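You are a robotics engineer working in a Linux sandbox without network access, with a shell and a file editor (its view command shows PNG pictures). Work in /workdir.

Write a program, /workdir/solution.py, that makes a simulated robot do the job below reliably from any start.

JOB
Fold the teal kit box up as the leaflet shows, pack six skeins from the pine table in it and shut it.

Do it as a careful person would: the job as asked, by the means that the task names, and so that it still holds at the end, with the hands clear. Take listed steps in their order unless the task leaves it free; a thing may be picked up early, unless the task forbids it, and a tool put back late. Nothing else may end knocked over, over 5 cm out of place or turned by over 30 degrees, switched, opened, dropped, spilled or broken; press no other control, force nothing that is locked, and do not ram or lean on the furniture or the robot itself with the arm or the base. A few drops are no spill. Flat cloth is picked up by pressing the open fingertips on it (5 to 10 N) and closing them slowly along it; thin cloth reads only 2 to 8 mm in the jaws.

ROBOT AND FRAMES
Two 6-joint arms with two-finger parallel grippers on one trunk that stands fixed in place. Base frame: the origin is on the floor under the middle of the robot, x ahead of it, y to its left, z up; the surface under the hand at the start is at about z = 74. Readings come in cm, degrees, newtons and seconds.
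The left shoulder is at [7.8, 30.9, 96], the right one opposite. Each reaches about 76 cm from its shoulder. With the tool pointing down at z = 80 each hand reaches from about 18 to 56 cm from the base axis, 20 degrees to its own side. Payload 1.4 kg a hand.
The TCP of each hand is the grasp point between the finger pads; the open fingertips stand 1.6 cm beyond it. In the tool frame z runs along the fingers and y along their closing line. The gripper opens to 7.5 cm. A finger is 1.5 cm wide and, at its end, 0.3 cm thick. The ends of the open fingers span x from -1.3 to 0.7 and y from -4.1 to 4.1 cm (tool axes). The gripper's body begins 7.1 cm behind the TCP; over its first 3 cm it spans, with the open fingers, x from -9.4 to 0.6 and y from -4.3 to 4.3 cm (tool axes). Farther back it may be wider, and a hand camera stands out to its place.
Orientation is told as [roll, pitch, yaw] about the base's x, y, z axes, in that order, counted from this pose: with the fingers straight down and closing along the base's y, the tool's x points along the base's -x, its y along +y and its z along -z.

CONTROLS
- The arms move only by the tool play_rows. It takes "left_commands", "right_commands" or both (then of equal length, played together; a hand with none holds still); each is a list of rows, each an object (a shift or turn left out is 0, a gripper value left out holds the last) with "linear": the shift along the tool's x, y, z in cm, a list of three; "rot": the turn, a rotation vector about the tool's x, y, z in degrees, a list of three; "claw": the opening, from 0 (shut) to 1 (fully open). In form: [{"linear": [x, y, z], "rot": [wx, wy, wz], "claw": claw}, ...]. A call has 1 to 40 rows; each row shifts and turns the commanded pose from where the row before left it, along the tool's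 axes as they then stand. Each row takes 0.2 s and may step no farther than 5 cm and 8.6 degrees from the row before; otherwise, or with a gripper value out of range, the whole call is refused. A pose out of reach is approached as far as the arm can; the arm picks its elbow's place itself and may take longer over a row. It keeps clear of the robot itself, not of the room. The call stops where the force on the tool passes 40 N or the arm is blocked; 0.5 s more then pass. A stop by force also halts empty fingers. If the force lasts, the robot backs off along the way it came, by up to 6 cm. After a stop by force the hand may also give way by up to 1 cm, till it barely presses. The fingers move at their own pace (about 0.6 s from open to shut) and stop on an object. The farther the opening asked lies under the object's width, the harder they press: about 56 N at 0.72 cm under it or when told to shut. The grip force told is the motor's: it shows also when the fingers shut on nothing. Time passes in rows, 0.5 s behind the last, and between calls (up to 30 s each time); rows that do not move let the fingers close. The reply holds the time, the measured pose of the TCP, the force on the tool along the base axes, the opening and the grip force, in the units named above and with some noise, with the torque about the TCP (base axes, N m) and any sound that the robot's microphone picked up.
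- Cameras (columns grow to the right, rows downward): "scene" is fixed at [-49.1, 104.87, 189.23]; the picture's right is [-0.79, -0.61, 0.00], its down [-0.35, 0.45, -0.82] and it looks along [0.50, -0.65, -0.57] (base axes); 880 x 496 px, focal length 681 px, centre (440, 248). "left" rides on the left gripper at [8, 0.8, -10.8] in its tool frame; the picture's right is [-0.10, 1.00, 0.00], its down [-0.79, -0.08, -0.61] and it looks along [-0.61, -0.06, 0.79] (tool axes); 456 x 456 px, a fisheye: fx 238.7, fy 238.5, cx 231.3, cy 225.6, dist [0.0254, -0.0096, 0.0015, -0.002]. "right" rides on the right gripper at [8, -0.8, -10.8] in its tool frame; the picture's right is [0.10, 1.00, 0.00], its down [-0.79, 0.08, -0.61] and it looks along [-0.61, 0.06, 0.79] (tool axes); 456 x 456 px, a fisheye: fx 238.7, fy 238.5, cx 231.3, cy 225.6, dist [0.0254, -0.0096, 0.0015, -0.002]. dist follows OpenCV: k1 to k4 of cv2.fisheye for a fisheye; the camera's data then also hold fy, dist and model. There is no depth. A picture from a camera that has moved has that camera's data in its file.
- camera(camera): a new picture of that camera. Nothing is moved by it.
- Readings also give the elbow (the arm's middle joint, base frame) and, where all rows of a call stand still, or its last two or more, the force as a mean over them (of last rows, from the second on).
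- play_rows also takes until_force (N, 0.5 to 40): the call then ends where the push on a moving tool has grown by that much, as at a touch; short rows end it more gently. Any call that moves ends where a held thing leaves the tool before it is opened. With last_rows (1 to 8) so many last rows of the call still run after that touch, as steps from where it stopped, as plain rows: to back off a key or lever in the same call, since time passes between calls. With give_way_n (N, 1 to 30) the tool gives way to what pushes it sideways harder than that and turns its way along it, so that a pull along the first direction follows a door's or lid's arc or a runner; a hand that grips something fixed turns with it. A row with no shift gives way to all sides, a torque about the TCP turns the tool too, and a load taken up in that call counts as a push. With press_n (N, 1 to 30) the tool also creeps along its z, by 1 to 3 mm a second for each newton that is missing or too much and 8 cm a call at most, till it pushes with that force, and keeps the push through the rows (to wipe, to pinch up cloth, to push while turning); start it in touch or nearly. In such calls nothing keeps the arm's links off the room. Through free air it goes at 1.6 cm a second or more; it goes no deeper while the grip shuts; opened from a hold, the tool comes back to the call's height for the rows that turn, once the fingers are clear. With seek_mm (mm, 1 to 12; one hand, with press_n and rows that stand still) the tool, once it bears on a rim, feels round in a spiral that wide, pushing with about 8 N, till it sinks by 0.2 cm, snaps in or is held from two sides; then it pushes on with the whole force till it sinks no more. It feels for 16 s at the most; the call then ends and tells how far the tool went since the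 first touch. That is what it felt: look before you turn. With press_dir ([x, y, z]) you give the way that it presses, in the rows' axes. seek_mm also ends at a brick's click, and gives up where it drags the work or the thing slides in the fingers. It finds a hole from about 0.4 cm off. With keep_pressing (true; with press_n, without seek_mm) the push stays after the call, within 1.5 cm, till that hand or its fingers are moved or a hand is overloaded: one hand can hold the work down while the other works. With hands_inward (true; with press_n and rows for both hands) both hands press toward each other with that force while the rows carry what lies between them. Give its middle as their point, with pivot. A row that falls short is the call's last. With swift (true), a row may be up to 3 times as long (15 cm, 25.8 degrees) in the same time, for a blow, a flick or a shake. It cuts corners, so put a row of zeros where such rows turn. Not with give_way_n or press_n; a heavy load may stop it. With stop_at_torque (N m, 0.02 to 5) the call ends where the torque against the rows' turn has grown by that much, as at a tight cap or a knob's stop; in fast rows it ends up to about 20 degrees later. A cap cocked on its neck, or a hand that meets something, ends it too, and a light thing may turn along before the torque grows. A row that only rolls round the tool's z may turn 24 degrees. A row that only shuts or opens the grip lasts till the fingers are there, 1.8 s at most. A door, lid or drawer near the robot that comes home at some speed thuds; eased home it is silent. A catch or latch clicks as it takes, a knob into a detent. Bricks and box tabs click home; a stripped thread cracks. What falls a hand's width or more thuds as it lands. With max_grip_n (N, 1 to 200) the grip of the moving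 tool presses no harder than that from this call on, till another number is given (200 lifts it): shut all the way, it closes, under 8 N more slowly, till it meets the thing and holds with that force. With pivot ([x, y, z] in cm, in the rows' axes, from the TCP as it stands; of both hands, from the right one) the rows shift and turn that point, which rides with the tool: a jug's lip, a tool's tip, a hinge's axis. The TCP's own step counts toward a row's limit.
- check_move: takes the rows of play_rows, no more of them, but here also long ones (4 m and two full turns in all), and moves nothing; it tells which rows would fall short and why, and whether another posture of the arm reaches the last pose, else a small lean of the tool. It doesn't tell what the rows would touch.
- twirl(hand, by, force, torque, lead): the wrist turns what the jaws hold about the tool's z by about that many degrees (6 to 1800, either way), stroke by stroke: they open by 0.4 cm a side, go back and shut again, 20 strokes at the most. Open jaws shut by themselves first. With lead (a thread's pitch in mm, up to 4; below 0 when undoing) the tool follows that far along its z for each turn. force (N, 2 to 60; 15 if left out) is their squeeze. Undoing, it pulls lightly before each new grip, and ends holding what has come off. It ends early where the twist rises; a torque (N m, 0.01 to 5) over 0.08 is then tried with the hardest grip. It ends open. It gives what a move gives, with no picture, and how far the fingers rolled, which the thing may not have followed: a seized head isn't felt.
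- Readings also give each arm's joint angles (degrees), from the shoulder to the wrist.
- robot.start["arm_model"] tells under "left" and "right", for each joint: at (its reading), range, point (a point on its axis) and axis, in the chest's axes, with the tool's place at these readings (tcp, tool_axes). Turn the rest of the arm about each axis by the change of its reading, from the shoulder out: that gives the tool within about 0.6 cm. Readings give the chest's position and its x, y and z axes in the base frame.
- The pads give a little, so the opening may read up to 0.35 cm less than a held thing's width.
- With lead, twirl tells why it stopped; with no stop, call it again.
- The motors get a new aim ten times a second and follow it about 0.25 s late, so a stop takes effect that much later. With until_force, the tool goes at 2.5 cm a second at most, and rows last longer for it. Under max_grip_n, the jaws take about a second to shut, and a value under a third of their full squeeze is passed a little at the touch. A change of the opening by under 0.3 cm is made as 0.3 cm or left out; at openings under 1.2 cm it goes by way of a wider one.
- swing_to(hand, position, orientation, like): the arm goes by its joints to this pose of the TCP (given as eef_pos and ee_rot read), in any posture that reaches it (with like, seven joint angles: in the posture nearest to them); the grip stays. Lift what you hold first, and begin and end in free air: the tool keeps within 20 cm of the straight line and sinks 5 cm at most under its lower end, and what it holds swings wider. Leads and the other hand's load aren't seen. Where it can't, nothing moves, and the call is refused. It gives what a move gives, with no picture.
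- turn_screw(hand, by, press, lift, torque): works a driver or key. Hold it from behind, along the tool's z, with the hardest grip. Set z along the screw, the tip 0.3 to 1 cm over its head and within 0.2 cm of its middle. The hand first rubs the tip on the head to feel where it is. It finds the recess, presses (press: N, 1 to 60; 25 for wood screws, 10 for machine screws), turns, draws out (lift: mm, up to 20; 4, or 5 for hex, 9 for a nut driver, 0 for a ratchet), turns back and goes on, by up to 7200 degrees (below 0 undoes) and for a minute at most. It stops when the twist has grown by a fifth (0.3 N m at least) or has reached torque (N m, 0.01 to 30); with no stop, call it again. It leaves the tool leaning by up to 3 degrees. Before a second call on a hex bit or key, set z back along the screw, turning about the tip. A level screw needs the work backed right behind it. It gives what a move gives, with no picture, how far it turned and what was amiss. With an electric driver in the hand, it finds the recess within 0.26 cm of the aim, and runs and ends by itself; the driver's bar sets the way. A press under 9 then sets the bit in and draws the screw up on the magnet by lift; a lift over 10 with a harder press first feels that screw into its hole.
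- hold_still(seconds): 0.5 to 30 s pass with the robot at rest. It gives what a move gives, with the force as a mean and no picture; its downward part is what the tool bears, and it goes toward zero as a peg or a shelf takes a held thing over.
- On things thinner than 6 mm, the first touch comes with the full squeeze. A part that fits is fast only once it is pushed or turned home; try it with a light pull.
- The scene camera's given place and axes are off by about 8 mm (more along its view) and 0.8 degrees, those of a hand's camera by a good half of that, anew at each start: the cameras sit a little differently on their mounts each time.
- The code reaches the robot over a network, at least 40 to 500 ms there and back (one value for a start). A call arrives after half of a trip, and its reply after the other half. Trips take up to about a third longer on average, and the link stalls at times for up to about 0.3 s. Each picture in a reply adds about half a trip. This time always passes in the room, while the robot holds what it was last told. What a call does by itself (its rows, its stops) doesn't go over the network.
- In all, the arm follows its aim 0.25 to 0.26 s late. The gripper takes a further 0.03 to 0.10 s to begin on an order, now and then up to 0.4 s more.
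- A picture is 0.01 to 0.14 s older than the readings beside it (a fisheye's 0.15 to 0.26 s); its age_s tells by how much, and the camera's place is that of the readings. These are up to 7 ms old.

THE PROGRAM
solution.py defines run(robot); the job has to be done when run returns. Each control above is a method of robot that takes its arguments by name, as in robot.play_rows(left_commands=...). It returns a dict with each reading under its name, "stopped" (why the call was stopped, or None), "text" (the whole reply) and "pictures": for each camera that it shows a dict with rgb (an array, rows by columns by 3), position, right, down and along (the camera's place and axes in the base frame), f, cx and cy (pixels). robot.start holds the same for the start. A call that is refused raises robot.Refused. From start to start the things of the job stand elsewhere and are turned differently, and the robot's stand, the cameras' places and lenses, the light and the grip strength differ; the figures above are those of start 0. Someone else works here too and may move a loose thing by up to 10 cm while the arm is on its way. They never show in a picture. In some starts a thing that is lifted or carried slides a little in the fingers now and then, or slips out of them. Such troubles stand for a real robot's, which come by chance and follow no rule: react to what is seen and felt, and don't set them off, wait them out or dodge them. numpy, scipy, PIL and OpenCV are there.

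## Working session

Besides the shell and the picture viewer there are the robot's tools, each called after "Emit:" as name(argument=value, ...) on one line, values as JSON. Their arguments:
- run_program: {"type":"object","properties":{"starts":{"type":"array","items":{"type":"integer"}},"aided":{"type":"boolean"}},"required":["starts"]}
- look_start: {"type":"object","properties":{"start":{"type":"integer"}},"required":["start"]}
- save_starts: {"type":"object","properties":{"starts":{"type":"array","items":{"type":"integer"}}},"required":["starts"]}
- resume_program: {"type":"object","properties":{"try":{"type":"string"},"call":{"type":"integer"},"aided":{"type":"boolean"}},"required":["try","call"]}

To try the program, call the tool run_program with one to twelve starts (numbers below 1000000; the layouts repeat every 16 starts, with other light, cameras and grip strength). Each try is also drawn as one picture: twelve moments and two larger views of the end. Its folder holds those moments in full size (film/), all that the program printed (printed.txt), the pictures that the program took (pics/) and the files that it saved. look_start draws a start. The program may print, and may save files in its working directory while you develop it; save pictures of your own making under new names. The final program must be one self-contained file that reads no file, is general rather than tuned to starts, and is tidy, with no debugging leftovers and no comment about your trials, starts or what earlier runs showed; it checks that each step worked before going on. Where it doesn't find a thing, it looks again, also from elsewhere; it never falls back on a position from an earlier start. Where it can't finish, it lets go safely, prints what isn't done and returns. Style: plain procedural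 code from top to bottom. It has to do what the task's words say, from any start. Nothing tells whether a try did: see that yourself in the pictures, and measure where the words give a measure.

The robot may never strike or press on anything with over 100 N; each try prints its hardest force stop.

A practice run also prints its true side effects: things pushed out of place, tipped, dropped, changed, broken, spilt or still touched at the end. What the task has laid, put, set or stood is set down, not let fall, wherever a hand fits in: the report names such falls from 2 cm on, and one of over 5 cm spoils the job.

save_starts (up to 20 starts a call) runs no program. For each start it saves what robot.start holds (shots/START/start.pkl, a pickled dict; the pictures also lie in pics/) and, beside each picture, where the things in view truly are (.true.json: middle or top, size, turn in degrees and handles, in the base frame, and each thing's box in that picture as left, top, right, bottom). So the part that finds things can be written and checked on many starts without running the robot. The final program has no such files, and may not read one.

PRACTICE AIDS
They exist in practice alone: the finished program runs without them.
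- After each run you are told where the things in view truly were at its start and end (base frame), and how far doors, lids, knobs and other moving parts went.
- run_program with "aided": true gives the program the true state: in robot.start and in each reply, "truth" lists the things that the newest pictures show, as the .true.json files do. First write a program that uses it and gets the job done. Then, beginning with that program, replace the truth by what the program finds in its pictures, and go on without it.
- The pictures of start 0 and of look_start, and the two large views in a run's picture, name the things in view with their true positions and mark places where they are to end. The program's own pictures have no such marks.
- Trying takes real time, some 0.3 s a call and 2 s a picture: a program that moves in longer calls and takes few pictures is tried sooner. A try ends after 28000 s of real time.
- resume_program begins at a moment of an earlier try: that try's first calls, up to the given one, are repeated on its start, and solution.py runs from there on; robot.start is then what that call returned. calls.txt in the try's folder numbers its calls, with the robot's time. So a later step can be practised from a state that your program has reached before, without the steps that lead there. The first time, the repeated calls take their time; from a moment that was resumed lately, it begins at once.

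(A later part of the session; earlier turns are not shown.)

```bash
cd /workdir; cat src/h_front.py src/i_back.py src/j_pack.py
```

```text
# ------------------------------------------------------------------ the front wall

def tip_box(s, end, top, goal):
    """Take the box by a side wall and tip it over its front (-1) or back (1) crease, so that the table folds that wall."""
    grasp, tilt = ([1.5, 9.8, 1.9], 11) if end < 0 else ([2.5, 9.75, 2.2], -38)

    def at_wall(above, gap, tipped=0.):
        axes = blend(S.box, goal, min(1, tipped / 40)) @ hinge(Y * end * tipped, X * end * 6.9)
        return waypoint(s, stance(tilt=tilt), grasp + Z * above, gap, 0, rot(-Y * end * tipped) @ -Z * min(tipped / 3, 5.5), axes)

    travel(s, at_wall(8, 4))
    confirm_place(s)
    go(s, at_wall(0, 4))
    go(s, at_wall(0, .6), speed=5)
    grip(s)
    route = [at_wall(0, 0, tipped) for tipped in np.linspace(0, top, 9)]
    go(s, *route, speed=8, carrying=True)
    wait(5)
    go(s, *route[::-1], speed=8, carrying=True)
    grip(s, 4)
    let_go(s)


def near_hand():
    return 1 if S.place[1, 3] > 0 else -1


def start_front():
    def tip():
        shift_box(s, S.place)
        tip_box(s, -1, 45, frame(p=1.5 * X) @ S.place)

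    s = near_hand()
    work('the front wall could not be started', tip, lambda: folded(s, 'front', 21, 17), 5)


def at_front(s, x, z, gap, finger, push=(0, 0), tilt=-10):
    """A waypoint with the jaws across the front wall; finger 1 is the inner one."""
    return waypoint(s, stance(0, 0, -90, tilt), [x, 5.5, z], gap, finger, (push[0], 0, push[1]))


def lift_front(s):
    """Raise the front wall, with the rim and the inner wall still in line with it, by the edge of the inner wall."""
    def at_edge(angle, *push):
        z = 9.85 * sind(angle) - 1.7
        return at_front(s, -6.9 - 9.85 * cosd(angle), z, 3, -1, push, np.interp(z, [2, 6], [0, -10]))

    now = S.angles['front']
    travel(s, at_front(s, -17.4, 9, 3, -1))
    confirm_place(s)
    go(s, at_front(s, -17.4, 9.85 * sind(now) - 1.7, 3, -1, tilt=0))
    go(s, at_edge(now, 0, 0), at_edge(now + 2, 3, 2), speed=5)
    go(s, *[at_edge(angle, 3, np.interp(angle, [35, 80], [3, 0])) for angle in np.linspace(now + 8, 92, 9)], speed=8)
    wait(4)
    go(s, at_edge(70, 0, 0), at_front(s, -14.3, 7, 3, -1), at_front(s, -14.3, 10, 3, -1))


def roll_front(s):
    """Push the front wall upright and roll the inner wall over it with one finger, while the other comes to lie before it."""
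    def rolling(angle, onward, inward, gap):
        push = onward * cosd(angle) - inward * sind(angle), -onward * sind(angle) - inward * cosd(angle)
        return at_front(s, -6.9 + 4.4 * sind(angle) - .3 * cosd(angle), 4.83 + 4.4 * cosd(angle) + .1 * sind(angle), gap, 1, push)

    travel(s, at_front(s, -14.3, 10, 0, 1))
    go(s, at_front(s, -14.3, 6.4, 0, 1))
    go(s, at_front(s, -12.6, 7, 0, 1), at_front(s, -10.2, 8.6, 0, 1, (1.5, 0)), rolling(0, 2.5, 0, 0), speed=8)
    for step in ((20, 5.5, 1.5, 0), (45, 5.5, 1.5, 2.2), (70, 5.5, .5, 4.8), (90, 5.5, 0, 5.1)):
        go(s, rolling(*step), speed=6)


def catch_front(s):
    """With the inner wall already rolled over, push the front wall upright and bring the other finger over the inner wall."""
    travel(s, at_front(s, -11.5, 10, OPEN, -1))
    go(s, at_front(s, -11.5, 3.2, OPEN, -1))
    go(s, *[at_front(s, -7.1 - 4.1 * cosd(angle), 4.1 * sind(angle), OPEN, -1, (3, 0)) for angle in (50, 70, 90)], speed=6)
    go(s, at_front(s, -7.2, 4.3, OPEN, -1, (2, 0)), at_front(s, -7.2, 4.3, 4.7, -1, (2, 0)), speed=4)


def squeeze_front(s):
    """Squeeze the two walls together low down, which slides the tabs over the floor to their slots."""
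    for x, z, gap, down in ((-7.3, 3.4, 4.6, 6), (-7.3, 2.5, 4.2, 7), (-7.25, 1.7, 3.6, 6)):
        go(s, at_front(s, x, z, gap, -1, (0, -down)), speed=6)
    for down in np.arange(5, 20, 2.5):
        go(s, at_front(s, -7.25, 1.2, 2.9, -1, (0, -down)), speed=6)
        if fingertip(s)[2] < 1.35:      # held higher up, the tabs jam on the floor
            break
    low = fingertip(s)[2]
    go(s, at_front(s, -7.1, low, 1.2, -1), speed=3)
    grip(s)
    wait(2)
    if opening(s) > 1.1:
        go(s, at_front(s, -6.55, low + .7, 0, 0, (0, 4)), speed=3)
        wait(1)
    go(s, at_front(s, -6.55, low, 0, 0), speed=3)
    grip(s, 0, 15)


def press_rim(s):
    """Press on the rim till the tabs click into their slots; the other hand lets the walls go meanwhile."""
    def at(z, down=0.):
        return waypoint(s, stance(-90, 30, 90), [-6.5, 6, z], push=-down * Z)

    clicks = S.clicks
    rise(s, 8)
    go(s, at(8), at(6.2))
    go(s, at(5.1, 2), speed=2.5)
    go(s, at(5.1, 18))
    grip(-s, 2.2)
    for down in (18, 24, 30):
        go(s, at(5, down))
        wait(1)
        if S.clicks > clicks or fingertip(s)[2] < 4:
            break


def lock_front():
    def fold():
        shift_box(-s, S.place)
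        hold_floor(-s, 5.5, 3, 24, (-110, 32, 75))
        if S.angles['front'] < 40:
            lift_front(s)
        if S.angles.get('inner', 0) < 25:
            roll_front(s)
        else:
            catch_front(s)
        squeeze_front(s)
        press_rim(-s)
        let_go(-s)
        let_go(s)

    def check():
        states = [dict(front=front, rim=rim, inner=inner) for front, rim, inner in ((89.5, 80, 99), (52, 55, 55), (52, 55, 5), (35, 0, 0))]
        inspect(-s, ['front'], states)
        home(-s)
        return S.angles['front'] > 82      # only the tabs can hold it up like that

    s = -near_hand()
    work('the inner wall is not locked', fold, check, 4)
    S.angles.update(front=89.5, rim=80, inner=99)


# ------------------------------------------------------------------ the back ears and the back wall

def place_at(x):
    """A place this far from the robot, as near its middle as the things beside the flat lid allow."""
    def drawback(y):
        around = on_map(S.room, apply(on_table(x, y), EDGES.point[EDGES.point[:, 0] > 7])).min()
        return 3 * max(0, 2.5 - around) + .1 * abs(y)

    return on_table(x, min(np.arange(-5, 7.1, .5), key=drawback))


def at_front_wall(s, above, gap, down=0., box=None):
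    """The waypoint with the jaws across the locked front wall near its end, or this far above."""
    return waypoint(s, stance(-90, 37), [-6.35, 7, 3 + above], gap, 0, -down * Z, box)


def take_front(s):
    travel(s, at_front_wall(s, 7, 4))
    confirm_place(s)
    go(s, at_front_wall(s, 0, 4))
    go(s, at_front_wall(s, 0, 1.2), speed=5)
    grip(s, 0, 25)
    if not .5 < opening(s) < 1.5:
        raise Mishap('the front wall is not in the jaws')


def hold_front(s):
    take_front(s)
    go(s, at_front_wall(s, 0, 0, 4))


def release_front(s):
    go(s, at_front_wall(s, 0, 0), at_front_wall(s, 0, 3.5), at_front_wall(s, 7, 3.5))
    home(s)


def pull_box(goal):
    """Slide the box to its goal by the front wall: along x first, which takes the lid away from what stands behind."""
    def slide():
        take_front(s)
        corner = on_table(min(goal[0, 3], S.box[0, 3]), S.box[1, 3] if goal[0, 3] < S.box[0, 3] else goal[1, 3])
        go(s, at_front_wall(s, 0, 0, 0, corner), at_front_wall(s, 0, 0, 0, goal), speed=5)
        S.box = goal
        release_front(s)

    s = 1 if S.box[1, 3] + goal[1, 3] < 0 else -1
    if S.box[0, 3] < 28:        # the front wall is too near the robot's body for a hand
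        shift_box(s, goal)
    bring(s, slide, goal)


def bend_back_ear(s):
    now = S.angles['back ear', s]
    hold_front(-s)
    travel(s, at_ear(s, 1, now, 4.5, 9))
    go(s, at_ear(s, 1, now, 4.5))
    twist_ear(s, 1, now)
    release_front(-s)


def fold_back_ears():
    S.angles.update({(name, s): 90 for s in HAND for name in ('side', 'front ear')})
    S.place = place_at(36.5)
    for s in HAND:
        pull_box(S.place)
        fold_ear(s, 'back ear', bend_back_ear)


def start_back():
    def tip():
        pull_box(S.place)
        tip_box(s, 1, 62, frame(p=-5.5 * X) @ S.place)

    s = near_hand()
    work('the back wall could not be started', tip, lambda: folded(s, 'back', 24, 15))


# ------------------------------------------------------------------ the wings and the flap

def on_panel(s, name, angles, point, way, gap=0.):
    """The waypoint with the jaws across a panel at a point of the flat blank, the fingers lying along the heading `way` in it."""
    F, along = panel_frames(angles)[INDEX[name]], np.array([cosd(way), sind(way), 0])
    return waypoint(s, F[:3, :3] @ np.array([np.cross(along, Z), -Z, along]).T, apply(F, [*point, CARD / 2]), gap)


def twist_wing(s):
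    """Raise the back wall and the lid with a finger behind the wing, then pinch the wing and turn it in."""
    def behind(x, z, push=(0, 0)):
        return waypoint(s, stance(-90, 45), [x, 11.8, z], OPEN, 1, (push[0], 0, push[1]))

    def raising(angle, onward, up):
        return behind(6.9 + 16.2 * cosd(angle), 16.2 * sind(angle) - 2.2, (-onward, up))

    def pinching(back, wing, gap=0., point=(20.7, 12.2)):
        return on_panel(s, ('wing', 1), {'back': back, ('wing', 1): wing}, point, -130, gap)

    now = S.angles['back']
    x = 8.2 + 16.4 * cosd(now)
    travel(s, behind(x, 17))
    go(s, behind(x, 16.2 * sind(now) - 2.2))
    go(s, raising(now, 0, 0), raising(now + 2, 2, 1.5), speed=5)
    go(s, *[raising(angle, 2, np.interp(angle, [35, 75], [2, 0])) for angle in np.linspace(now + 8, 92, 9)], speed=8)
    wait(5)
    go(s, pinching(90, 0, .8), speed=5)
    grip(s)
    if opening(s) < .08:
        raise Mishap('the wing is not in the jaws')
    go(s, *[pinching(np.interp(wing, [0, 50, 90, 120], [90, 75, 75, 85]), wing) for wing in np.linspace(0, 110, 9)], speed=8)
    wait(5)
    go(s, *[pinching(back, wing) for back, wing in ((78, 95), (72, 80), (68, 63), (55, 63))], speed=8)
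    go(s, pinching(55, 63, 2.5), pinching(55, 63, 2.5, (23.5, 16)), speed=8)
    let_go(s, 21)


def nip_wing(s):
    """Raise the lid by its flap with one finger, and squeeze the wing against the lid with the other."""
    def hook(x, y, z, slant, gap=OPEN, lean=0, inward=0):
        """x and y give the straight edge of the finger that is behind the lid."""
        return waypoint(s, stance(0, lean, 90 - slant), [x + .7 * sind(slant), y + .7 * cosd(slant), z], gap, -1, -inward * Y)

    def nip(inside, width, slant, inward=0):
        """The other finger's edge is `inside` the wing's crease, and `width` before the lid."""
        gap = (width + .25) / cosd(slant)
        return hook(7, 9.3 - inside - gap * sind(slant), 13.8, slant, gap, 0, inward)

    x, z = 8.4 + 21.3 * cosd(S.angles['back']), 21.3 * sind(S.angles['back'])
    travel(s, hook(x - 8, 8, z + 7, 55, lean=15))
    go(s, hook(x, 7, z + 2, 55, lean=15), hook(x + .7, 7, z - 2.2, 55, lean=15))
    go(s, hook(17, 7, 14.5, 55, lean=8), hook(12, 7, 14.5, 55), hook(7, 7.4, 13.8, 58), speed=10)
    go(s, nip(-2.6, 2.4, 58), speed=5)
    for step in ((0, 2.4, 50, 1), (2, 2.4, 40, 2), (4, 2.4, 28, 2), (4.8, 2.3, 18, 2)):
        go(s, nip(*step), speed=5)
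    go(s, nip(4.8, 1.4, 8, 1), speed=3)
    wait(5)
    go(s, nip(4, 4.5, 12), nip(1.5, 5.5, 35), hook(7, 7, 13.8, 50), speed=8)
    go(s, hook(12, 7, 14.5, 50), hook(17, 7, 15.5, 50, lean=8), hook(x - 2, 7, z + 3, 50, lean=15), hook(x - 8, 8, z + 7, 50, lean=15), speed=10)
    home(s)


def with_front_held(s, action):
    pull_box(S.place)
    hold_front(-s)
    action(s)
    release_front(-s)


def fold_wing(s):
    work(f'the {HAND[s]} wing could not be started', lambda: with_front_held(s, twist_wing), lambda: folded(s, ('wing', s), 61, 48, 'back'))
    work(f'the {HAND[s]} wing is not folded in', lambda: with_front_held(s, nip_wing), lambda: folded(s, ('wing', s), 92, 87, 'back'))


def fold_left_wing():
    S.place = place_at(32)
    fold_wing(1)


def fold_right_wing():
    fold_wing(-1)


def twist_flap(s):
    """Raise the lid by its flap, pinch the flap and turn it in. It is left springy, for it holds the lid by pressing on the wall."""
    def behind(x, z, lean):
        return waypoint(s, rot(-Y * lean) @ stance(-90, 15), [x, 5.5, z], 5, 1)

    def pinching(back, flap, gap=0., x=26.):
        return on_panel(s, 'flap', {'back': back, 'flap': flap}, (x, 5.5), -165, gap)

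    x, z = 8.4 + 21.3 * cosd(S.angles['back']), 21.3 * sind(S.angles['back'])
    travel(s, behind(x - 6, z + 7, 15))
    go(s, behind(x, z + 2, 15), behind(x + .5, z - 2.2, 15))
    go(s, behind(17, 16, 8), behind(12, 18, 0), behind(7.2, 19.1, 0), speed=10)
    go(s, pinching(90, 0, .8), speed=5)
    grip(s)
    if opening(s) < .08:
        raise Mishap('the flap is not in the jaws')
    go(s, *[pinching(np.interp(flap, [0, 40, 95], [90, 65, 38]), flap) for flap in np.linspace(0, 95, 10)], speed=8)
    wait(5)
    go(s, *[pinching(44, flap) for flap in np.linspace(95, 55, 5)], speed=8)
    go(s, pinching(44, 55, 3), pinching(44, 55, 3, 32), speed=8)
    home(s)


def fold_flap():
    s = near_hand()
    work('the flap is not folded', lambda: with_front_held(s, twist_flap), lambda: folded(s, 'flap', 54, 44, 'back'))


# ------------------------------------------------------------------ packing

SLOTS = np.array([(x, y, CARD) for x in (2.8, -2.3) for y in (5.7, -5.7, 0)])


def free_spot(slot, others):
    """The best spot near a slot for a skein and the fingers beside it, and how far it is clear of the other skeins."""
    spots = np.array([slot + (x, y, 0) for x in np.linspace(-.8, .8, 9) for y in np.linspace(-1, 1, 11) if abs(slot[1] + y) < 5.8])
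    clear = np.full(len(spots), .3)
    for p in others:
        for side, least in ((0, 2 * SKEIN_RADIUS), (2.6, 2.6), (-2.6, 2.6)):
            clear = np.minimum(clear, np.linalg.norm((spots + side * Y - p)[:, :2], axis=1) - least)
    best = np.argmax(clear - .2 * np.linalg.norm(spots - slot, axis=1))
    return spots[best], clear[best]


def next_move(inside):
    """Which skein in the box has to be laid anew, or None if one is to be fetched, and the spot where it goes; None if all lie well."""
    slots = linear_sum_assignment(np.linalg.norm(np.reshape(inside, (-1, 1, 3)) - SLOTS, axis=2) ** 2)[1]
    if any(p[2] > 1.2 for p in inside):
        k = np.argmax([p[2] for p in inside])
    elif len(inside) >= 6:
        return None
    else:
        spot, clear = free_spot(SLOTS[min(set(range(6)) - set(slots))], inside)
        if clear > -.15:
            return None, spot
        k = np.argmax([np.linalg.norm(p - SLOTS[slot]) * (np.linalg.norm(p - spot) < 6) for p, slot in zip(inside, slots)])
    return k, free_spot(SLOTS[slots[k]], inside[:k] + inside[k + 1:])[0]


def lay_in(s, spot, lean):
    """Carry the held skein over the side wall and set it down on the box's floor, leaning as nearly as may be as it was taken."""
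    def at(x, y, height):
        return waypoint(s, stance(0, lean), [x + .35, y, CARD + 1.3 + height])

    x, y = spot[0], s * spot[1]
    lean = np.clip(lean, 12 if x > 0 else 0, min(22, 2.5 * (S.box[0, 3] + x - 27)))
    if fingertip(s)[1] > 15.5:
        go(s, at(x, 15.5, 5.3), carrying=True)
    else:
        rise(s, 6.9)
    go(s, at(x, y, 5.3), carrying=True)
    go(s, at(x, y, 3), speed=8, carrying=True)
    settle(s)
    go(s, at(x, y, -.1), speed=5, carrying=True)
    release_skein(s, opening(s) + 1)


def pack():
    S.place, s = place_at(34.5), 1
    for _ in range(16):
        try:
            pull_box(S.place)
            inside = packed_skeins(s)
            plan = next_move(inside)
            if plan is None:
                return
            k, spot = plan
            if k is None:
                S.skeins = find_skeins(6 - len(inside))
                if not S.skeins:
                    raise GiveUp(f'only {len(inside)} skeins were found')
                place = max(S.skeins, key=lambda p: p[0] + 40 * ((p[1] - S.box[1, 3]) * spot[1] > 0))
                s = 1 if place[1] > S.box[1, 3] else -1
                lean = take_skein(s, place)
            else:
                s = 1 if inside[k][1] > 0 else -1
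                lean = grasp_skein(s, apply(S.box, inside[k]), apply(S.box, np.delete(inside, k, 0)))
            lay_in(s, spot, lean)
            rise(s, 14)
        except Mishap:
            back_off()
    raise GiveUp('six skeins could not be laid in the box')
```

```bash
cd /workdir; ls runs | tail -12; dev/L.sh 077_start14 resumed 230 2>/dev/null | head -50; cat dev/L.sh
```

```text
073_start12
073_start13
073_start14
073_start15
073_start16
073_start7
073_start8
073_start9
074_start14
075_start14
076_start14
077_start14
resumed /workdir/runs/073_start14/state_pack.pkl
   LOOK#0 R confirm_place:992<take_front True 34.5,0.0,0.8 true 34.6,0.0,74.1,1.0,0.0 fit 65/0.61/0.02/0.12
834 take_front:1308<hold_front R -6.40,7.04,3.14 F0,-1,-2 o4.0 | 
835 take_front:1309<hold_front R -6.50,7.16,2.86 F-0,-0,-1 o1.2 | 
836 grip:596<take_front:1310 R -6.53,7.14,2.87 F-0,-0,-1 o0.9 | inner=102
837 hold_front:1317<close_lid R -6.60,7.13,2.80 F0,-0,-4 o0.9 | 
839 take_corner:1596<close_lid L 21.20,0.38,10.58 F0,-0,-0 o7.3 |  NEAR 13.9,9.3 r=-2.2,6.2 b=0.0,-2.1 TIP 19.18,16.00
840 take_corner:1597<close_lid L 7.09,0.42,15.99 F-1,1,2 o7.3 | box 34.6,0.0,74.2,1.0,0.0 lid=5 back=87 NEAR -0.3,17.4 r=5.7,4.3 b=1.6,-0.0 TIP 3.72,19.87
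841 take_corner:1602<close_lid L 2.61,0.44,15.66 F-2,-0,0 o7.3 | box 34.6,0.0,74.2,1.0,1.0 lid=22 back=91 NEAR -3.1,19.2 r=5.3,-1.4 b=1.1,-0.2 TIP -1.94,17.55
842 take_corner:1603<close_lid L 2.17,0.39,15.89 F-1,1,1 o3.4 | box 34.6,0.0,74.1,1.0,0.0 lid=24 NEAR -0.4,17.6 r=2.0,-0.6 b=0.8,-0.3 TIP -2.34,17.27
843 take_corner:1604<close_lid L 1.83,-0.03,15.98 F-0,1,-1 o3.1 | flap=57 lid=25 NEAR -1.1,17.1 r=2.4,-0.3 b=0.6,-0.2 TIP -2.55,16.92
844 take_corner:1606<close_lid L 2.64,0.13,14.23 F1,1,-4 o3.7 | flap=86 lid=26 back=90 NEAR -0.9,15.6 r=2.2,-0.0 b=2.4,-0.2 TIP -2.38,14.93
845 get_behind:1612<close_lid R -6.36,6.83,5.69 F-0,1,1 o2.0 | inner=101 NEAR -0.9,15.6 r=2.2,-0.0 b=2.5,-0.2 TIP -2.38,14.93
846 get_behind:1613<close_lid R 8.74,-0.39,3.05 F-0,1,1 o0.0 | flap=87 beR=90 beL=90 NEAR -0.9,15.5 r=2.2,-0.0 b=2.5,-0.2 TIP -2.36,14.89
847 get_behind:1615<close_lid R 7.34,-0.78,2.78 F-2,-1,-1 o0.0 |  NEAR -0.9,15.5 r=2.2,-0.0 b=2.5,-0.2 TIP -2.36,14.89
848 close_lid:1635<close L 1.49,0.47,11.80 F2,0,-3 o4.9 R 7.22,-0.99,2.89 F-2,0,0 o0.0 | box 34.5,0.2,74.1,1.0,0.0 flap=89 lid=39 NEAR -3.1,13.3 r=2.4,0.1 b=4.0,-0.1 TIP -4.24,12.50
849 close_lid:1635<close L 0.21,0.53,10.49 F4,0,-3 o4.0 R 7.08,-1.03,2.93 F-5,1,0 o0.0 | box 34.4,0.3,74.1,1.0,0.0 flap=115 lid=52 NEAR -3.7,10.4 r=2.3,0.2 b=4.1,-0.3 TIP -4.18,8.96
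850 close_lid:1635<close L 0.09,0.74,9.51 F5,-0,-3 o4.0 R 6.76,-1.07,2.96 F-5,1,1 o0.0 | box 34.0,0.3,74.1,0.0,0.0 flap=130 back=88 lid=59 NEAR -3.2,8.6 r=3.2,0.2 b=4.9,-0.3 TIP -3.34,8.04
851 close_lid:1635<close L 1.77,0.30,10.40 F3,-1,-4 o4.0 R 4.35,-0.96,3.41 F-2,0,1 o0.0 | box 30.8,-0.4,74.2,5.0,0.0 lid=39 back=76 flap=88 beR=89 beL=89 NEAR 2.0,8.6 r=3.4,6.9 b=6.6,-0.2 TIP -1.09,14.82
   BACKOFF Mishap('the lid does not follow the hand')
852 rise:611<back_off:825 L -1.85,-0.10,8.87 F-2,-1,-3 o5.2 | box 30.5,-0.3,74.1,4.0,0.0 lid=42 back=79 flap=82 NEAR -0.2,7.9 r=4.4,6.8 b=6.7,0.2 TIP -2.33,14.33
853 rise:611<back_off:825 R 6.41,-1.23,2.97 F1,2,1 o1.2 | box 30.4,-0.3,74.1,3.0,0.0  NEAR -0.2,7.8 r=4.4,6.8 b=6.8,0.3 TIP -2.33,14.33
854 rise:611<back_off:829 L -3.28,0.71,17.25 F-1,0,1 o5.2 | box 27.7,0.0,74.1,4.0,0.0 flap=70 back=60 lid=32 NEAR 1.2,16.4 r=7.1,3.1 b=-1.3,2.9 TIP 5.27,18.27
855 travel:577<home:619 L -2.53,27.06,18.72 F0,-0,4 o7.3 | box 27.8,0.7,74.1,7.0,0.0 back=48 lid=28
858 travel:577<home:619 R -3.11,27.09,19.09 F0,0,-0 o7.5 | back=49
   LOOK#1 L inspect:771 True 27.5,0.8,6.4 true 27.8,0.7,74.1,7.0,0.0 back=49.0(49.1) lid=27.5(27.8) fit 160/0.63/0.01/0.15
865 travel:577:1021 R 0.97,9.85,9.97 F-0,-0,1 o4.5 | box 27.8,0.8,74.1,7.0,0.0 back=48
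   LOOK#2 R confirm_place:992 False 27.5,0.8,6.4 true 27.8,0.8,74.1,7.0,0.0 fit 79/0.45/0.01/0.12
867 slide:1023 R 2.82,9.03,3.84 F-2,-0,-3 o4.5 | box 27.8,0.8,74.2,7.0,0.0 wR=97 back=15
868 slide:1024 R 2.68,9.10,3.58 F-2,0,-1 o0.8 | box 28.2,1.3,74.1,4.0,0.0 sR=91 wR=78 back=11
869 grip:596:1025 R 2.56,9.23,3.53 F-2,-0,-1 o0.2 | box 27.7,1.2,74.1,5.0,0.0 sR=90 wR=80 back=22
870 slide:1026 R 6.27,10.95,3.77 F1,0,-2 o0.2 | box 31.7,0.4,74.8,1.0,5.0 sR=89
871 rise:611<let_go:835 R 0.94,9.92,9.90 F-0,0,2 o3.0 | box 31.7,0.4,74.1,1.0,0.0 back=25
   LOOK#3 R inspect:771 False 34.5,0.0,0.0 true 31.7,0.4,74.1,1.0,0.0 fit 90/0.40/0.06/0.17
   LOOK#4 R inspect:771 False 34.5,0.0,0.0 true 31.7,0.4,74.1,1.0,0.0 fit 97/0.48/0.08/0.16
   LOOK#5 R inspect:771 False 34.5,0.0,0.0 true 31.7,0.4,74.1,1.0,0.0 fit 77/0.35/0.09/0.19
   LOOK#6 R inspect:771 False 34.5,0.0,0.0 true 31.7,0.4,74.1,1.0,0.0 fit 71/0.49/0.01/0.16
   LOOK#7 R inspect:771 False 34.5,0.0,0.0 true 31.7,0.4,74.1,1.0,0.0 fit 98/0.43/0.06/0.17
   LOOK#8 R inspect:771 False 34.5,0.0,0.0 true 31.7,0.4,74.1,1.0,0.0 fit 90/0.45/0.08/0.16
   LOOK#9 R inspect:771 False 34.5,0.0,0.0 true 31.7,0.4,74.1,1.0,0.0 fit 77/0.34/0.08/0.19
   LOOK#10 R inspect:771 False 34.5,0.0,0.0 true 31.7,0.4,74.1,1.0,0.0 fit 73/0.50/0.00/0.16
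GAVE UP GiveUp('the box could not be made out')
MARK failed_shut call 889 time 1585.4 | sR=89 feR=89 beR=89 sL=88 beL=89 feL=90 back=25 front=90 inner=101 rim=78 wL=94 lid=28 wR=80 flap=70
#!/bin/bash
# L.sh RUNDIR [from-regex] : compact log (drops travel/home lines without changes)
cat /workdir/runs/$1*/log.txt | sed -n "/${2:-.}/,\$p" | grep -vE '^[0-9]+ (travel|rise|wait)[^|]*\| *$' | sed -E 's/ e-?[0-9.]+,-?[0-9.]+,-?[0-9.]+//g; s/<(work|check|fold|slide|with_front_held)//' | cut -c1-${3:-170}
```

```bash
cd /workdir; dev/L.sh 076_start14 resumed 230 2>/dev/null | head -32; echo; for s in 7 8 10 12 15 16; do echo == $s; dev/L.sh 073_start$s/ "MARK pack" 200 | grep -E "close_lid|press|LOOK|MARK" | cut -c1-200 | head -22; done 2>/dev/null | head -90
```

```text
resumed /workdir/runs/073_start14/state_pack.pkl
   LOOK#0 R confirm_place:992<take_front True 34.5,0.0,0.8 true 34.6,0.0,74.1,1.0,0.0 fit 67/0.63/0.02/0.12
834 take_front:1308<hold_front R -6.25,6.94,3.25 F0,-2,-3 o4.0 | box 34.7,0.1,74.1,1.0,0.0 
835 take_front:1309<hold_front R -6.48,7.14,2.89 F0,-1,-1 o1.2 | 
836 grip:596<take_front:1310 R -6.49,7.14,2.89 F0,-1,-2 o0.9 | box 34.6,0.1,74.1,1.0,0.0 inner=102
837 hold_front:1317<close_lid R -6.58,7.15,2.85 F0,-1,-5 o0.9 | box 34.6,0.1,74.2,1.0,0.0 
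838 travel:577<take_corner:1609 L 17.96,1.33,21.50 F0,-0,-1 o7.3 | box 34.6,0.1,74.1,1.0,0.0 
839 take_corner:1610<close_lid L 21.19,1.45,10.66 F-0,-0,-0 o7.3 | 
840 take_corner:1611<close_lid L 7.19,1.36,16.16 F-1,0,2 o7.3 | box 34.6,0.0,74.2,1.0,0.0 lid=5 back=86
841 take_corner:1616<close_lid L 2.63,1.43,15.59 F-2,-0,0 o7.3 | box 34.6,0.1,74.2,1.0,1.0 lid=22 back=91
842 take_corner:1617<close_lid L 2.24,1.53,15.80 F-1,0,1 o3.4 | box 34.6,0.1,74.2,1.0,0.0 lid=24
843 take_corner:1618<close_lid L 1.88,0.99,15.95 F-1,1,-0 o3.1 | box 34.6,0.1,74.1,1.0,0.0 flap=57
844 take_corner:1623<close_lid L 2.56,1.20,14.04 F1,1,-4 o3.8 | flap=87 lid=27 back=90
845 get_behind:1632<close_lid R -6.35,6.80,5.68 F-0,1,2 o2.0 | inner=101
846 get_behind:1634<close_lid R 8.74,-0.40,3.03 F-0,1,1 o0.0 | beR=90 beL=90
847 get_behind:1636<close_lid R 7.43,-0.76,2.85 F-2,-1,-0 o0.0 | flap=88
848 close_lid:1657<close L -0.10,1.75,11.76 F2,1,-2 o4.4 R 7.08,-0.96,2.96 F-3,0,1 o0.0 | box 34.4,0.4,74.1,-1.0,0.0 flap=86 lid=47
849 close_lid:1657<close L -1.36,2.48,8.84 F4,-0,-2 o4.7 R 6.77,-1.02,2.98 F-4,0,1 o0.0 | box 34.1,0.8,74.2,-4.0,0.0 flap=92 lid=65
850 close_lid:1657<close L -1.51,2.99,7.71 F5,-0,-2 o5.0 R 6.52,-0.94,2.99 F-5,0,1 o0.0 | box 33.8,1.1,74.1,-7.0,0.0 back=89 flap=94 rim=80 lid=73 inner=98
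   TEXT ['heard: click, click']
851 close_lid:1657<close L -1.42,2.98,7.06 F6,-1,-5 o5.0 R 6.65,-0.92,3.01 F-5,0,1 o0.0 | back=86 flap=95 lid=81
852 close_lid:1657<close L -1.22,2.87,6.62 F5,-1,-3 o5.0 R 6.64,-0.91,3.01 F-5,0,1 o0.0 | flap=109 lid=86
853 close_lid:1657<close L -1.15,2.77,6.58 F4,-2,-6 o5.3 R 6.72,-0.87,3.00 F-3,0,1 o0.0 | rim=81 inner=98
854 close_lid:1657<close L -1.35,2.54,6.37 F2,-3,-9 o5.3 R 7.31,-0.95,3.18 F-0,-0,1 o0.0 | 
855 close_lid:1659<close R -3.64,5.94,7.08 F-0,1,1 o0.0 | 
856 close_lid:1660<close R -3.22,5.71,6.43 F0,1,-8 o0.0 | box 33.8,1.0,74.1,-7.0,0.0 
857 close_lid:1661<close L -3.08,1.67,9.86 F-2,1,3 o5.9 | box 31.6,2.5,77.2,3.0,18.0 wR=90 flap=105 lid=90 wL=93
858 rise:611<let_go:835 L -5.76,1.54,16.90 F-1,1,3 o5.9 | box 32.3,4.5,74.1,-3.0,0.0 wR=88 beR=90 lid=93 flap=87 back=88
859 travel:577<home:619 L -2.49,26.92,18.80 F0,-0,3 o7.4 | box 32.2,4.5,74.1,-3.0,0.0 beR=89 back=87
861 press_lid:1642<close_lid R -4.44,6.98,3.83 F-0,0,2 o0.0 | 
863 press_lid:1646<close_lid R -3.43,6.10,6.46 F-1,1,2 o0.0 | 
865 travel:577<home:619 R -2.76,27.13,18.70 F-0,-0,3 o7.5 | sL=89

== 7
== 8
== 10
== 12
== 15
== 16
```

```bash
cd /workdir; for s in 7 8 10 12 15 16; do echo == $s; sed -n '/MARK pack/,$p' runs/073_start$s/log.txt | grep -E "close_lid|press|LOOK|MARK|let_go" | sed -E 's/ e-?[0-9.]+,-?[0-9.]+,-?[0-9.]+//g; s/<(work|check|fold|slide|with_front_held|close_lid|close)//' | grep -vE 'take_corner|get_behind|hold_front' | cut -c1-170 | head -22; done 2>/dev/null | head -120
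```

```text
== 7
MARK pack call 713 time 1218.4 | sR=89 beR=89 feR=90 sL=89 feL=90 beL=90 back=42 front=90 rim=79 inner=100 wR=95 wL=94 flap=54
   LOOK#99 R confirm_place:988<take_front True 34.4,-0.1,-0.9 true 34.6,0.0,74.1,-1.0,0.0 fit 89/0.62/0.02/0.12
720 travel:576:1577 L 17.78,1.63,21.29 F-1,0,1 o7.4 | 
721 close_lid:1578 L 21.40,1.64,10.26 F-1,0,1 o7.4 | 
722 close_lid:1579 L 7.24,1.46,16.23 F-1,0,2 o7.4 | box 34.5,0.0,74.2,-1.0,0.0 lid=5 back=86
723 close_lid:1584 L 2.60,1.59,15.81 F-2,0,1 o7.4 | box 34.5,0.0,74.3,-1.0,1.0 lid=20 back=91
724 close_lid:1585 L 1.75,1.62,16.07 F-0,0,1 o3.1 | box 34.5,0.0,74.1,-1.0,0.0 flap=55 lid=25 back=91
725 close_lid:1586 L 2.47,1.66,14.02 F1,0,-4 o3.7 | flap=90 lid=27
726 close_lid:1588 R -6.45,6.83,5.86 F0,0,1 o2.0 | inner=100
727 close_lid:1589 R 9.03,-0.65,3.29 F0,0,1 o0.0 | 
728 close_lid:1590 R 7.19,-1.03,2.81 F-1,-0,-0 o0.0 | 
729 close_lid:1593 L 0.08,1.71,11.66 F2,1,-3 o4.4 R 7.08,-1.09,2.92 F-2,0,0 o0.0 | box 34.4,0.1,74.1,-1.0,0.0 flap=89 lid=48
730 close_lid:1593 L -1.34,2.26,8.75 F4,1,-1 o4.7 R 6.71,-1.11,3.16 F-4,-0,0 o0.0 | box 34.1,0.5,74.1,-4.0,0.0 flap=90 lid=67
731 close_lid:1593 L -1.46,2.35,8.03 F5,1,-2 o4.7 R 6.68,-1.11,3.19 F-5,0,0 o0.0 | back=89 lid=73
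732 close_lid:1593 L -1.33,2.39,7.30 F5,-0,-4 o5.1 R 6.76,-1.08,3.18 F-5,-0,0 o0.0 | box 34.0,0.5,74.2,-5.0,0.0 back=86 flap=92 lid=80
733 close_lid:1593 L -1.03,2.35,6.75 F4,0,-2 o5.0 R 6.69,-1.05,3.20 F-4,-0,-0 o0.0 | box 33.9,0.6,74.2,-5.0,0.0 flap=109 lid=85 inner=100
734 close_lid:1593 L -0.90,2.28,6.69 F3,-1,-5 o5.3 R 6.74,-1.03,3.15 F-3,-0,0 o0.0 | box 33.9,0.6,74.1,-5.0,0.0 
735 close_lid:1594 L -1.14,2.27,5.89 F-1,-1,-7 o5.3 R 6.77,-0.99,3.05 F-1,0,0 o0.0 | box 33.8,0.6,74.1,-5.0,0.0 back=87 flap=105 lid=88
736 close_lid:1595 L 1.11,2.03,7.41 F-3,-3,-7 o5.5 R 7.85,-1.12,2.98 F-1,1,1 o0.0 | box 34.2,0.5,76.4,-5.0,19.0 lid=90
737 press_lid:1563 L -1.00,2.01,4.96 F-1,-0,-1 o7.5 | box 33.6,0.6,74.1,-1.0,0.0 back=89 lid=93 flap=87 beR=91
738 wait:603<press_lid:1566 L -1.04,2.01,4.96 F-1,-0,-1 o7.5 R 7.54,-1.03,3.06 F-1,1,1 o0.0 | 
739 press_lid:1567 L -1.20,1.49,6.20 F-0,-0,1 o7.5 | back=88 lid=95 flap=85 beR=89
== 8
MARK pack call 771 time 1475.3 | sR=89 beR=90 feR=89 sL=89 beL=90 feL=90 back=44 front=90 inner=100 rim=79 wL=96 wR=95 flap=54
   LOOK#107 R confirm_place:988<take_front True 34.2,0.1,0.6 true 34.3,0.2,74.1,1.0,0.0 fit 82/0.64/0.02/0.12
778 travel:576:1577 L 17.95,1.30,21.34 F0,-0,-0 o7.5 | 
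779 close_lid:1578 L 21.14,1.65,10.13 F-0,0,0 o7.5 | 
780 close_lid:1579 L 7.24,1.62,16.05 F-1,-0,-0 o7.5 | box 34.4,0.2,74.2,1.0,0.0 lid=5 back=87
781 close_lid:1584 L 2.69,1.63,15.57 F-2,0,1 o7.5 | box 34.3,0.2,74.3,1.0,1.0 feR=90 lid=21 back=91
782 close_lid:1585 L 1.85,1.60,16.02 F-0,-0,0 o3.1 | box 34.3,0.2,74.2,1.0,0.0 lid=25 back=90
783 close_lid:1586 L 2.55,1.63,13.86 F2,-0,-4 o3.8 | box 34.3,0.2,74.1,1.0,0.0 flap=89 lid=28
784 close_lid:1588 R -6.39,6.93,5.68 F0,-0,0 o2.0 | rim=78 inner=101
785 close_lid:1589 R 9.07,-0.55,3.22 F-0,1,1 o0.0 | lid=28
786 close_lid:1590 R 7.41,-1.01,3.00 F-1,-0,0 o0.0 | 
787 close_lid:1593 L 0.10,1.80,11.84 F2,0,-3 o4.1 R 7.16,-0.99,3.18 F-3,0,1 o0.0 | box 34.2,0.3,74.1,0.0,0.0 flap=88 lid=47
788 close_lid:1593 L -1.29,2.64,8.80 F4,0,-1 o4.8 R 6.69,-0.96,3.32 F-3,-0,0 o0.0 | box 33.8,0.8,74.1,-4.0,0.0 flap=90 lid=66
789 close_lid:1593 L -1.50,2.80,8.02 F5,-1,-3 o4.8 R 6.61,-0.97,3.35 F-4,-0,0 o0.0 | box 33.7,0.8,74.1,-5.0,0.0 flap=91 rim=79 lid=72 inner=100
790 close_lid:1593 L -1.23,2.70,7.76 F7,-2,-6 o5.1 R 6.75,-0.96,3.31 F-5,-0,0 o0.0 | back=87 flap=93 rim=82 lid=76 inner=98
791 close_lid:1593 L -1.06,2.72,6.79 F4,-1,-3 o5.0 R 6.73,-0.95,3.31 F-5,-0,0 o0.0 | box 33.7,0.9,74.1,-5.0,0.0 flap=107 lid=85
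792 close_lid:1593 L -0.99,2.61,6.77 F4,-2,-7 o5.3 R 6.85,-0.96,3.32 F-3,-0,0 o0.0 | box 33.7,0.9,74.2,-5.0,0.0 rim=82 inner=97
793 close_lid:1594 L -1.11,2.56,5.91 F-1,-2,-8 o5.3 R 6.95,-1.01,3.27 F-1,-0,0 o0.0 | box 33.6,0.9,74.1,-5.0,0.0 flap=102 lid=87
794 close_lid:1595 L -1.94,2.74,4.84 F-1,-0,-1 o5.6 R 7.33,-1.12,3.24 F-0,0,1 o0.0 | box 32.9,1.0,74.1,-2.0,0.0 back=90 lid=93 flap=87 beR=93
795 press_lid:1563 L -1.63,2.54,4.78 F-0,-2,-2 o7.5 | box 33.3,0.9,74.1,-2.0,0.0 back=88 flap=84 lid=95 beR=90
796 wait:603<press_lid:1566 L -1.65,2.52,4.78 F-0,-1,-2 o7.5 R 7.32,-1.12,3.26 F-0,0,1 o0.0 | 
797 press_lid:1567 L -1.56,1.83,5.94 F-0,0,2 o7.5 | 
== 10
MARK pack call 745 time 1352.6 | sR=90 beR=89 feR=90 sL=89 feL=90 beL=89 back=43 front=90 inner=101 rim=78 wL=96 wR=91 flap=54
   LOOK#98 R confirm_place:988<take_front True 34.7,1.2,-1.2 true 34.8,1.2,74.1,-1.0,0.0 fit 71/0.55/0.02/0.12
752 travel:576:1577 L 18.18,1.31,21.24 F0,-0,-1 o7.5 | 
753 close_lid:1578 L 21.15,1.50,10.22 F-1,0,1 o7.5 | 
754 close_lid:1579 L 7.20,1.49,16.34 F-1,0,2 o7.5 | box 34.6,1.2,74.2,-2.0,0.0 lid=5 back=86
755 close_lid:1584 L 2.66,1.66,16.12 F-2,-1,-1 o7.5 | box 34.5,1.3,74.3,-1.0,1.0 lid=19 back=91
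756 close_lid:1585 L 1.80,1.54,16.09 F-0,0,0 o3.1 | box 34.5,1.3,74.1,-1.0,0.0 flap=56 lid=24 back=90
757 close_lid:1586 L 2.52,1.53,14.06 F1,0,-3 o4.0 | flap=88 lid=26
758 close_lid:1588 R -6.49,6.88,5.66 F-0,1,2 o2.0 | inner=101
759 close_lid:1589 R 9.00,-0.59,3.47 F-0,1,1 o0.0 | flap=89 beR=90 beL=90
760 close_lid:1590 R 7.31,-0.92,2.92 F-2,-0,-0 o0.0 | 
761 close_lid:1593 L 0.06,1.72,11.76 F2,0,-3 o4.3 R 7.12,-1.01,3.06 F-2,-0,0 o0.0 | box 34.5,1.3,74.1,-2.0,0.0 flap=92 lid=46
762 close_lid:1593 L -1.32,2.35,8.84 F4,0,-2 o4.6 R 6.81,-1.10,3.22 F-4,0,1 o0.0 | box 34.3,1.7,74.1,-4.0,0.0 flap=96 lid=65
763 close_lid:1593 L -1.58,2.78,7.72 F5,-1,-3 o4.9 R 6.55,-1.08,3.20 F-4,0,1 o0.0 | box 34.0,1.9,74.1,-6.0,0.0 back=90 lid=72
764 close_lid:1593 L -1.49,2.76,7.31 F6,-1,-5 o4.9 R 6.68,-1.06,3.20 F-5,0,1 o0.0 | box 34.0,2.0,74.1,-6.0,0.0 back=87 rim=81 lid=78 inner=98
765 close_lid:1593 L -1.26,2.70,6.42 F3,0,-1 o4.9 R 6.67,-1.05,3.20 F-5,0,1 o0.0 | box 34.0,1.9,74.1,-6.0,0.0 flap=110 rim=82 lid=86 inner=97
766 close_lid:1593 L -1.12,2.65,6.44 F3,-1,-5 o5.3 R 6.75,-1.08,3.20 F-3,0,1 o0.0 | box 34.0,1.9,74.2,-6.0,0.0 
767 close_lid:1594 L -1.35,2.57,5.63 F-1,-1,-7 o5.3 R 6.84,-1.02,3.32 F-0,0,0 o0.0 | box 33.8,2.0,74.1,-6.0,0.0 flap=104 lid=88
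768 close_lid:1595 L -1.84,2.59,4.94 F-1,0,1 o5.6 R 7.41,-1.30,3.46 F-0,0,0 o0.0 | box 33.9,1.9,74.1,-5.0,0.0 back=88 lid=94 flap=86
769 press_lid:1563 L -1.62,2.27,4.70 F-0,-1,-2 o7.5 | box 34.2,1.9,74.1,-5.0,0.0 flap=84 lid=95
770 wait:603<press_lid:1566 L -1.68,2.25,4.69 F-0,-1,-2 o7.5 R 7.42,-1.31,3.49 F0,0,0 o0.0 | 
771 press_lid:1567 L -1.39,1.70,6.14 F-0,-0,-0 o7.5 | 
== 12
MARK pack call 762 time 1251.0 | sL=89 feL=90 beL=89 sR=90 beR=89 feR=89 back=42 front=90 inner=101 rim=78 wL=94 wR=93 flap=55
   LOOK#108 R confirm_place:988<take_front True 34.2,0.8,-0.4 true 34.4,0.8,74.1,0.0,0.0 fit 75/0.65/0.02/0.12
769 travel:576:1577 L 18.04,1.52,21.18 F-0,-0,0 o7.5 | 
770 close_lid:1578 L 21.39,1.47,10.34 F0,-0,-0 o7.5 | 
771 close_lid:1579 L 7.20,1.53,16.10 F-1,0,1 o7.5 | box 34.5,0.8,74.2,0.0,0.0 lid=5 back=87
772 close_lid:1584 L 2.48,1.61,15.58 F-2,0,2 o7.5 | box 34.4,0.9,74.2,0.0,0.0 lid=23 back=91
773 close_lid:1585 L 1.77,1.68,15.84 F-0,0,1 o3.1 | box 34.4,0.9,74.2,1.0,0.0 flap=56 lid=26
774 close_lid:1586 L 2.42,1.62,13.92 F2,0,-2 o3.7 | box 34.4,0.9,74.1,1.0,0.0 flap=88 lid=28
775 close_lid:1588 R -6.34,6.85,5.77 F0,-0,-0 o2.0 | inner=101
776 close_lid:1589 R 9.03,-0.51,3.29 F-0,1,1 o0.0 | beR=90 beL=90
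777 close_lid:1590 R 7.32,-0.96,2.91 F-2,0,0 o0.0 | 
778 close_lid:1593 L 0.14,1.80,11.74 F2,1,-2 o4.4 R 7.10,-1.01,3.08 F-3,0,1 o0.0 | box 34.3,0.9,74.1,0.0,0.0 flap=90 lid=47
779 close_lid:1593 L -1.20,2.49,8.95 F4,0,-2 o4.7 R 6.66,-0.97,3.33 F-4,-0,0 o0.0 | box 33.8,1.3,74.1,-4.0,0.0 flap=94 lid=64
780 close_lid:1593 L -1.35,2.51,8.10 F4,1,-1 o4.7 R 6.65,-1.00,3.34 F-5,-0,0 o0.0 | back=90 flap=95 lid=71
781 close_lid:1593 L -1.33,2.77,7.07 F4,0,-1 o5.1 R 6.60,-1.00,3.38 F-4,-0,0 o0.0 | box 33.7,1.5,74.1,-5.0,0.0 back=88 flap=96 lid=79
782 close_lid:1593 L -0.95,2.71,6.68 F2,1,0 o5.0 R 6.63,-1.01,3.37 F-4,-0,0 o0.0 | back=87 flap=111 lid=84 inner=100
783 close_lid:1593 L -0.85,2.59,6.63 F3,-1,-5 o5.3 R 6.74,-0.99,3.42 F-2,-1,-0 o0.0 | box 33.7,1.5,74.2,-5.0,0.0 back=87 flap=110
784 close_lid:1594 L -0.99,2.49,5.91 F-1,-1,-7 o5.4 R 6.88,-1.02,3.40 F-0,-0,-0 o0.0 | box 33.6,1.5,74.1,-5.0,0.0 flap=103 lid=87
785 close_lid:1595 L 1.02,2.23,7.31 F-3,-4,-9 o5.3 R 8.05,-1.44,3.33 F-1,1,1 o0.0 | box 34.0,1.4,76.3,-5.0,18.0 lid=90
786 press_lid:1563 L -1.47,2.03,4.79 F-0,-0,-1 o7.5 | box 34.0,1.2,74.1,0.0,0.0 back=89 flap=86 lid=94
787 wait:603<press_lid:1566 L -1.51,2.02,4.78 F-0,-0,-0 o7.5 R 7.70,-1.32,3.37 F-0,0,1 o0.0 | flap=85 lid=95
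788 press_lid:1567 L -1.38,1.66,5.96 F-0,0,2 o7.5 | back=88
== 15
MARK pack call 736 time 1279.9 | sL=90 beL=89 feL=90 sR=90 beR=90 feR=90 back=44 front=90 inner=100 rim=79 wL=92 wR=93 flap=54
   LOOK#97 R confirm_place:988<take_front True 34.3,-0.0,-0.4 true 34.4,0.1,74.1,0.0,0.0 fit 88/0.60/0.02/0.12
743 travel:576:1577 L 17.87,1.46,21.21 F-0,0,1 o7.5 | 
744 close_lid:1578 L 21.05,1.58,10.31 F-1,-0,1 o7.5 | box 34.3,0.1,74.1,0.0,0.0 
745 close_lid:1579 L 7.23,1.55,16.09 F-1,0,1 o7.5 | box 34.3,0.1,74.2,0.0,0.0 lid=5 back=86
746 close_lid:1584 L 2.85,1.63,15.60 F-2,-0,1 o7.5 | lid=20 back=91
747 close_lid:1585 L 1.80,1.60,16.07 F-0,-0,-0 o3.1 | box 34.2,0.1,74.2,0.0,0.0 flap=55 lid=24
748 close_lid:1586 L 2.49,1.66,14.05 F2,-0,-5 o3.7 | box 34.2,0.1,74.1,0.0,0.0 flap=88 lid=27 back=90
749 close_lid:1588 R -6.44,6.94,5.62 F-0,1,1 o2.0 | inner=101
750 close_lid:1589 R 9.09,-0.51,3.22 F-0,0,1 o0.0 | box 34.3,0.1,74.1,0.0,0.0 
751 close_lid:1590 R 7.31,-0.87,2.94 F-1,-1,-0 o0.0 | box 34.2,0.2,74.1,0.0,0.0 
752 close_lid:1593 L 0.02,1.75,11.75 F2,1,-3 o4.4 R 7.07,-0.93,3.13 F-2,-1,0 o0.0 | lid=47 beL=90
753 close_lid:1593 L -1.29,2.50,8.86 F4,0,-1 o4.7 R 6.77,-1.02,3.28 F-4,-0,0 o0.0 | box 33.9,0.7,74.1,-3.0,0.0 flap=92 lid=66
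754 close_lid:1593 L -1.47,2.85,7.89 F6,-1,-3 o5.0 R 6.63,-1.04,3.32 F-4,-0,0 o0.0 | box 33.8,0.8,74.1,-4.0,0.0 flap=92 lid=71
755 close_lid:1593 L -1.32,2.83,7.23 F5,-1,-4 o5.0 R 6.80,-1.07,3.26 F-5,-0,0 o0.0 | box 33.8,0.9,74.1,-5.0,0.0 back=86 flap=95 rim=80 lid=80 inner=100
756 close_lid:1593 L -1.13,2.76,6.73 F5,-1,-3 o5.0 R 6.79,-1.06,3.26 F-5,-0,0 o0.0 | flap=108 rim=80 lid=85 inner=99
757 close_lid:1593 L -1.01,2.65,6.73 F5,-2,-7 o5.3 R 6.87,-1.01,3.24 F-3,-0,0 o0.0 | box 33.8,0.9,74.2,-5.0,0.0 
758 close_lid:1594 L -1.16,2.58,5.89 F0,-2,-9 o5.3 R 6.96,-1.01,3.44 F-0,-1,-0 o0.0 | box 33.7,0.8,74.1,-5.0,0.0 flap=103 lid=87
759 close_lid:1595 L 1.06,2.20,7.33 F-3,-4,-9 o5.5 R 8.05,-1.26,3.21 F-1,1,1 o0.0 | box 34.1,0.8,76.3,-4.0,19.0 back=87 flap=102 lid=90
760 press_lid:1563 L -1.17,2.17,4.87 F-1,-1,-1 o7.5 | box 33.4,0.7,74.1,0.0,0.0 back=88 lid=95 flap=85
761 wait:603<press_lid:1566 L -1.32,2.08,4.86 F-1,-1,-1 o7.5 R 7.68,-1.15,3.30 F-0,0,1 o0.0 | 
762 press_lid:1567 L -1.29,1.74,5.95 F-1,-0,1 o7.5 | 
== 16
MARK pack call 763 time 1336.1 | sL=90 beL=89 feL=90 sR=90 feR=90 beR=90 back=43 front=90 inner=100 rim=79 wR=95 wL=94 flap=54
   LOOK#101 R confirm_place:988<take_front True 34.2,-0.2,1.1 true 34.3,-0.1,74.1,1.0,0.0 fit 75/0.65/0.01/0.12
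770 travel:576:1577 L 18.03,1.44,21.07 F-0,0,0 o7.3 | box 34.2,0.0,74.2,2.0,0.0 
771 close_lid:1578 L 21.30,1.49,10.38 F-0,-0,-0 o7.3 | 
```

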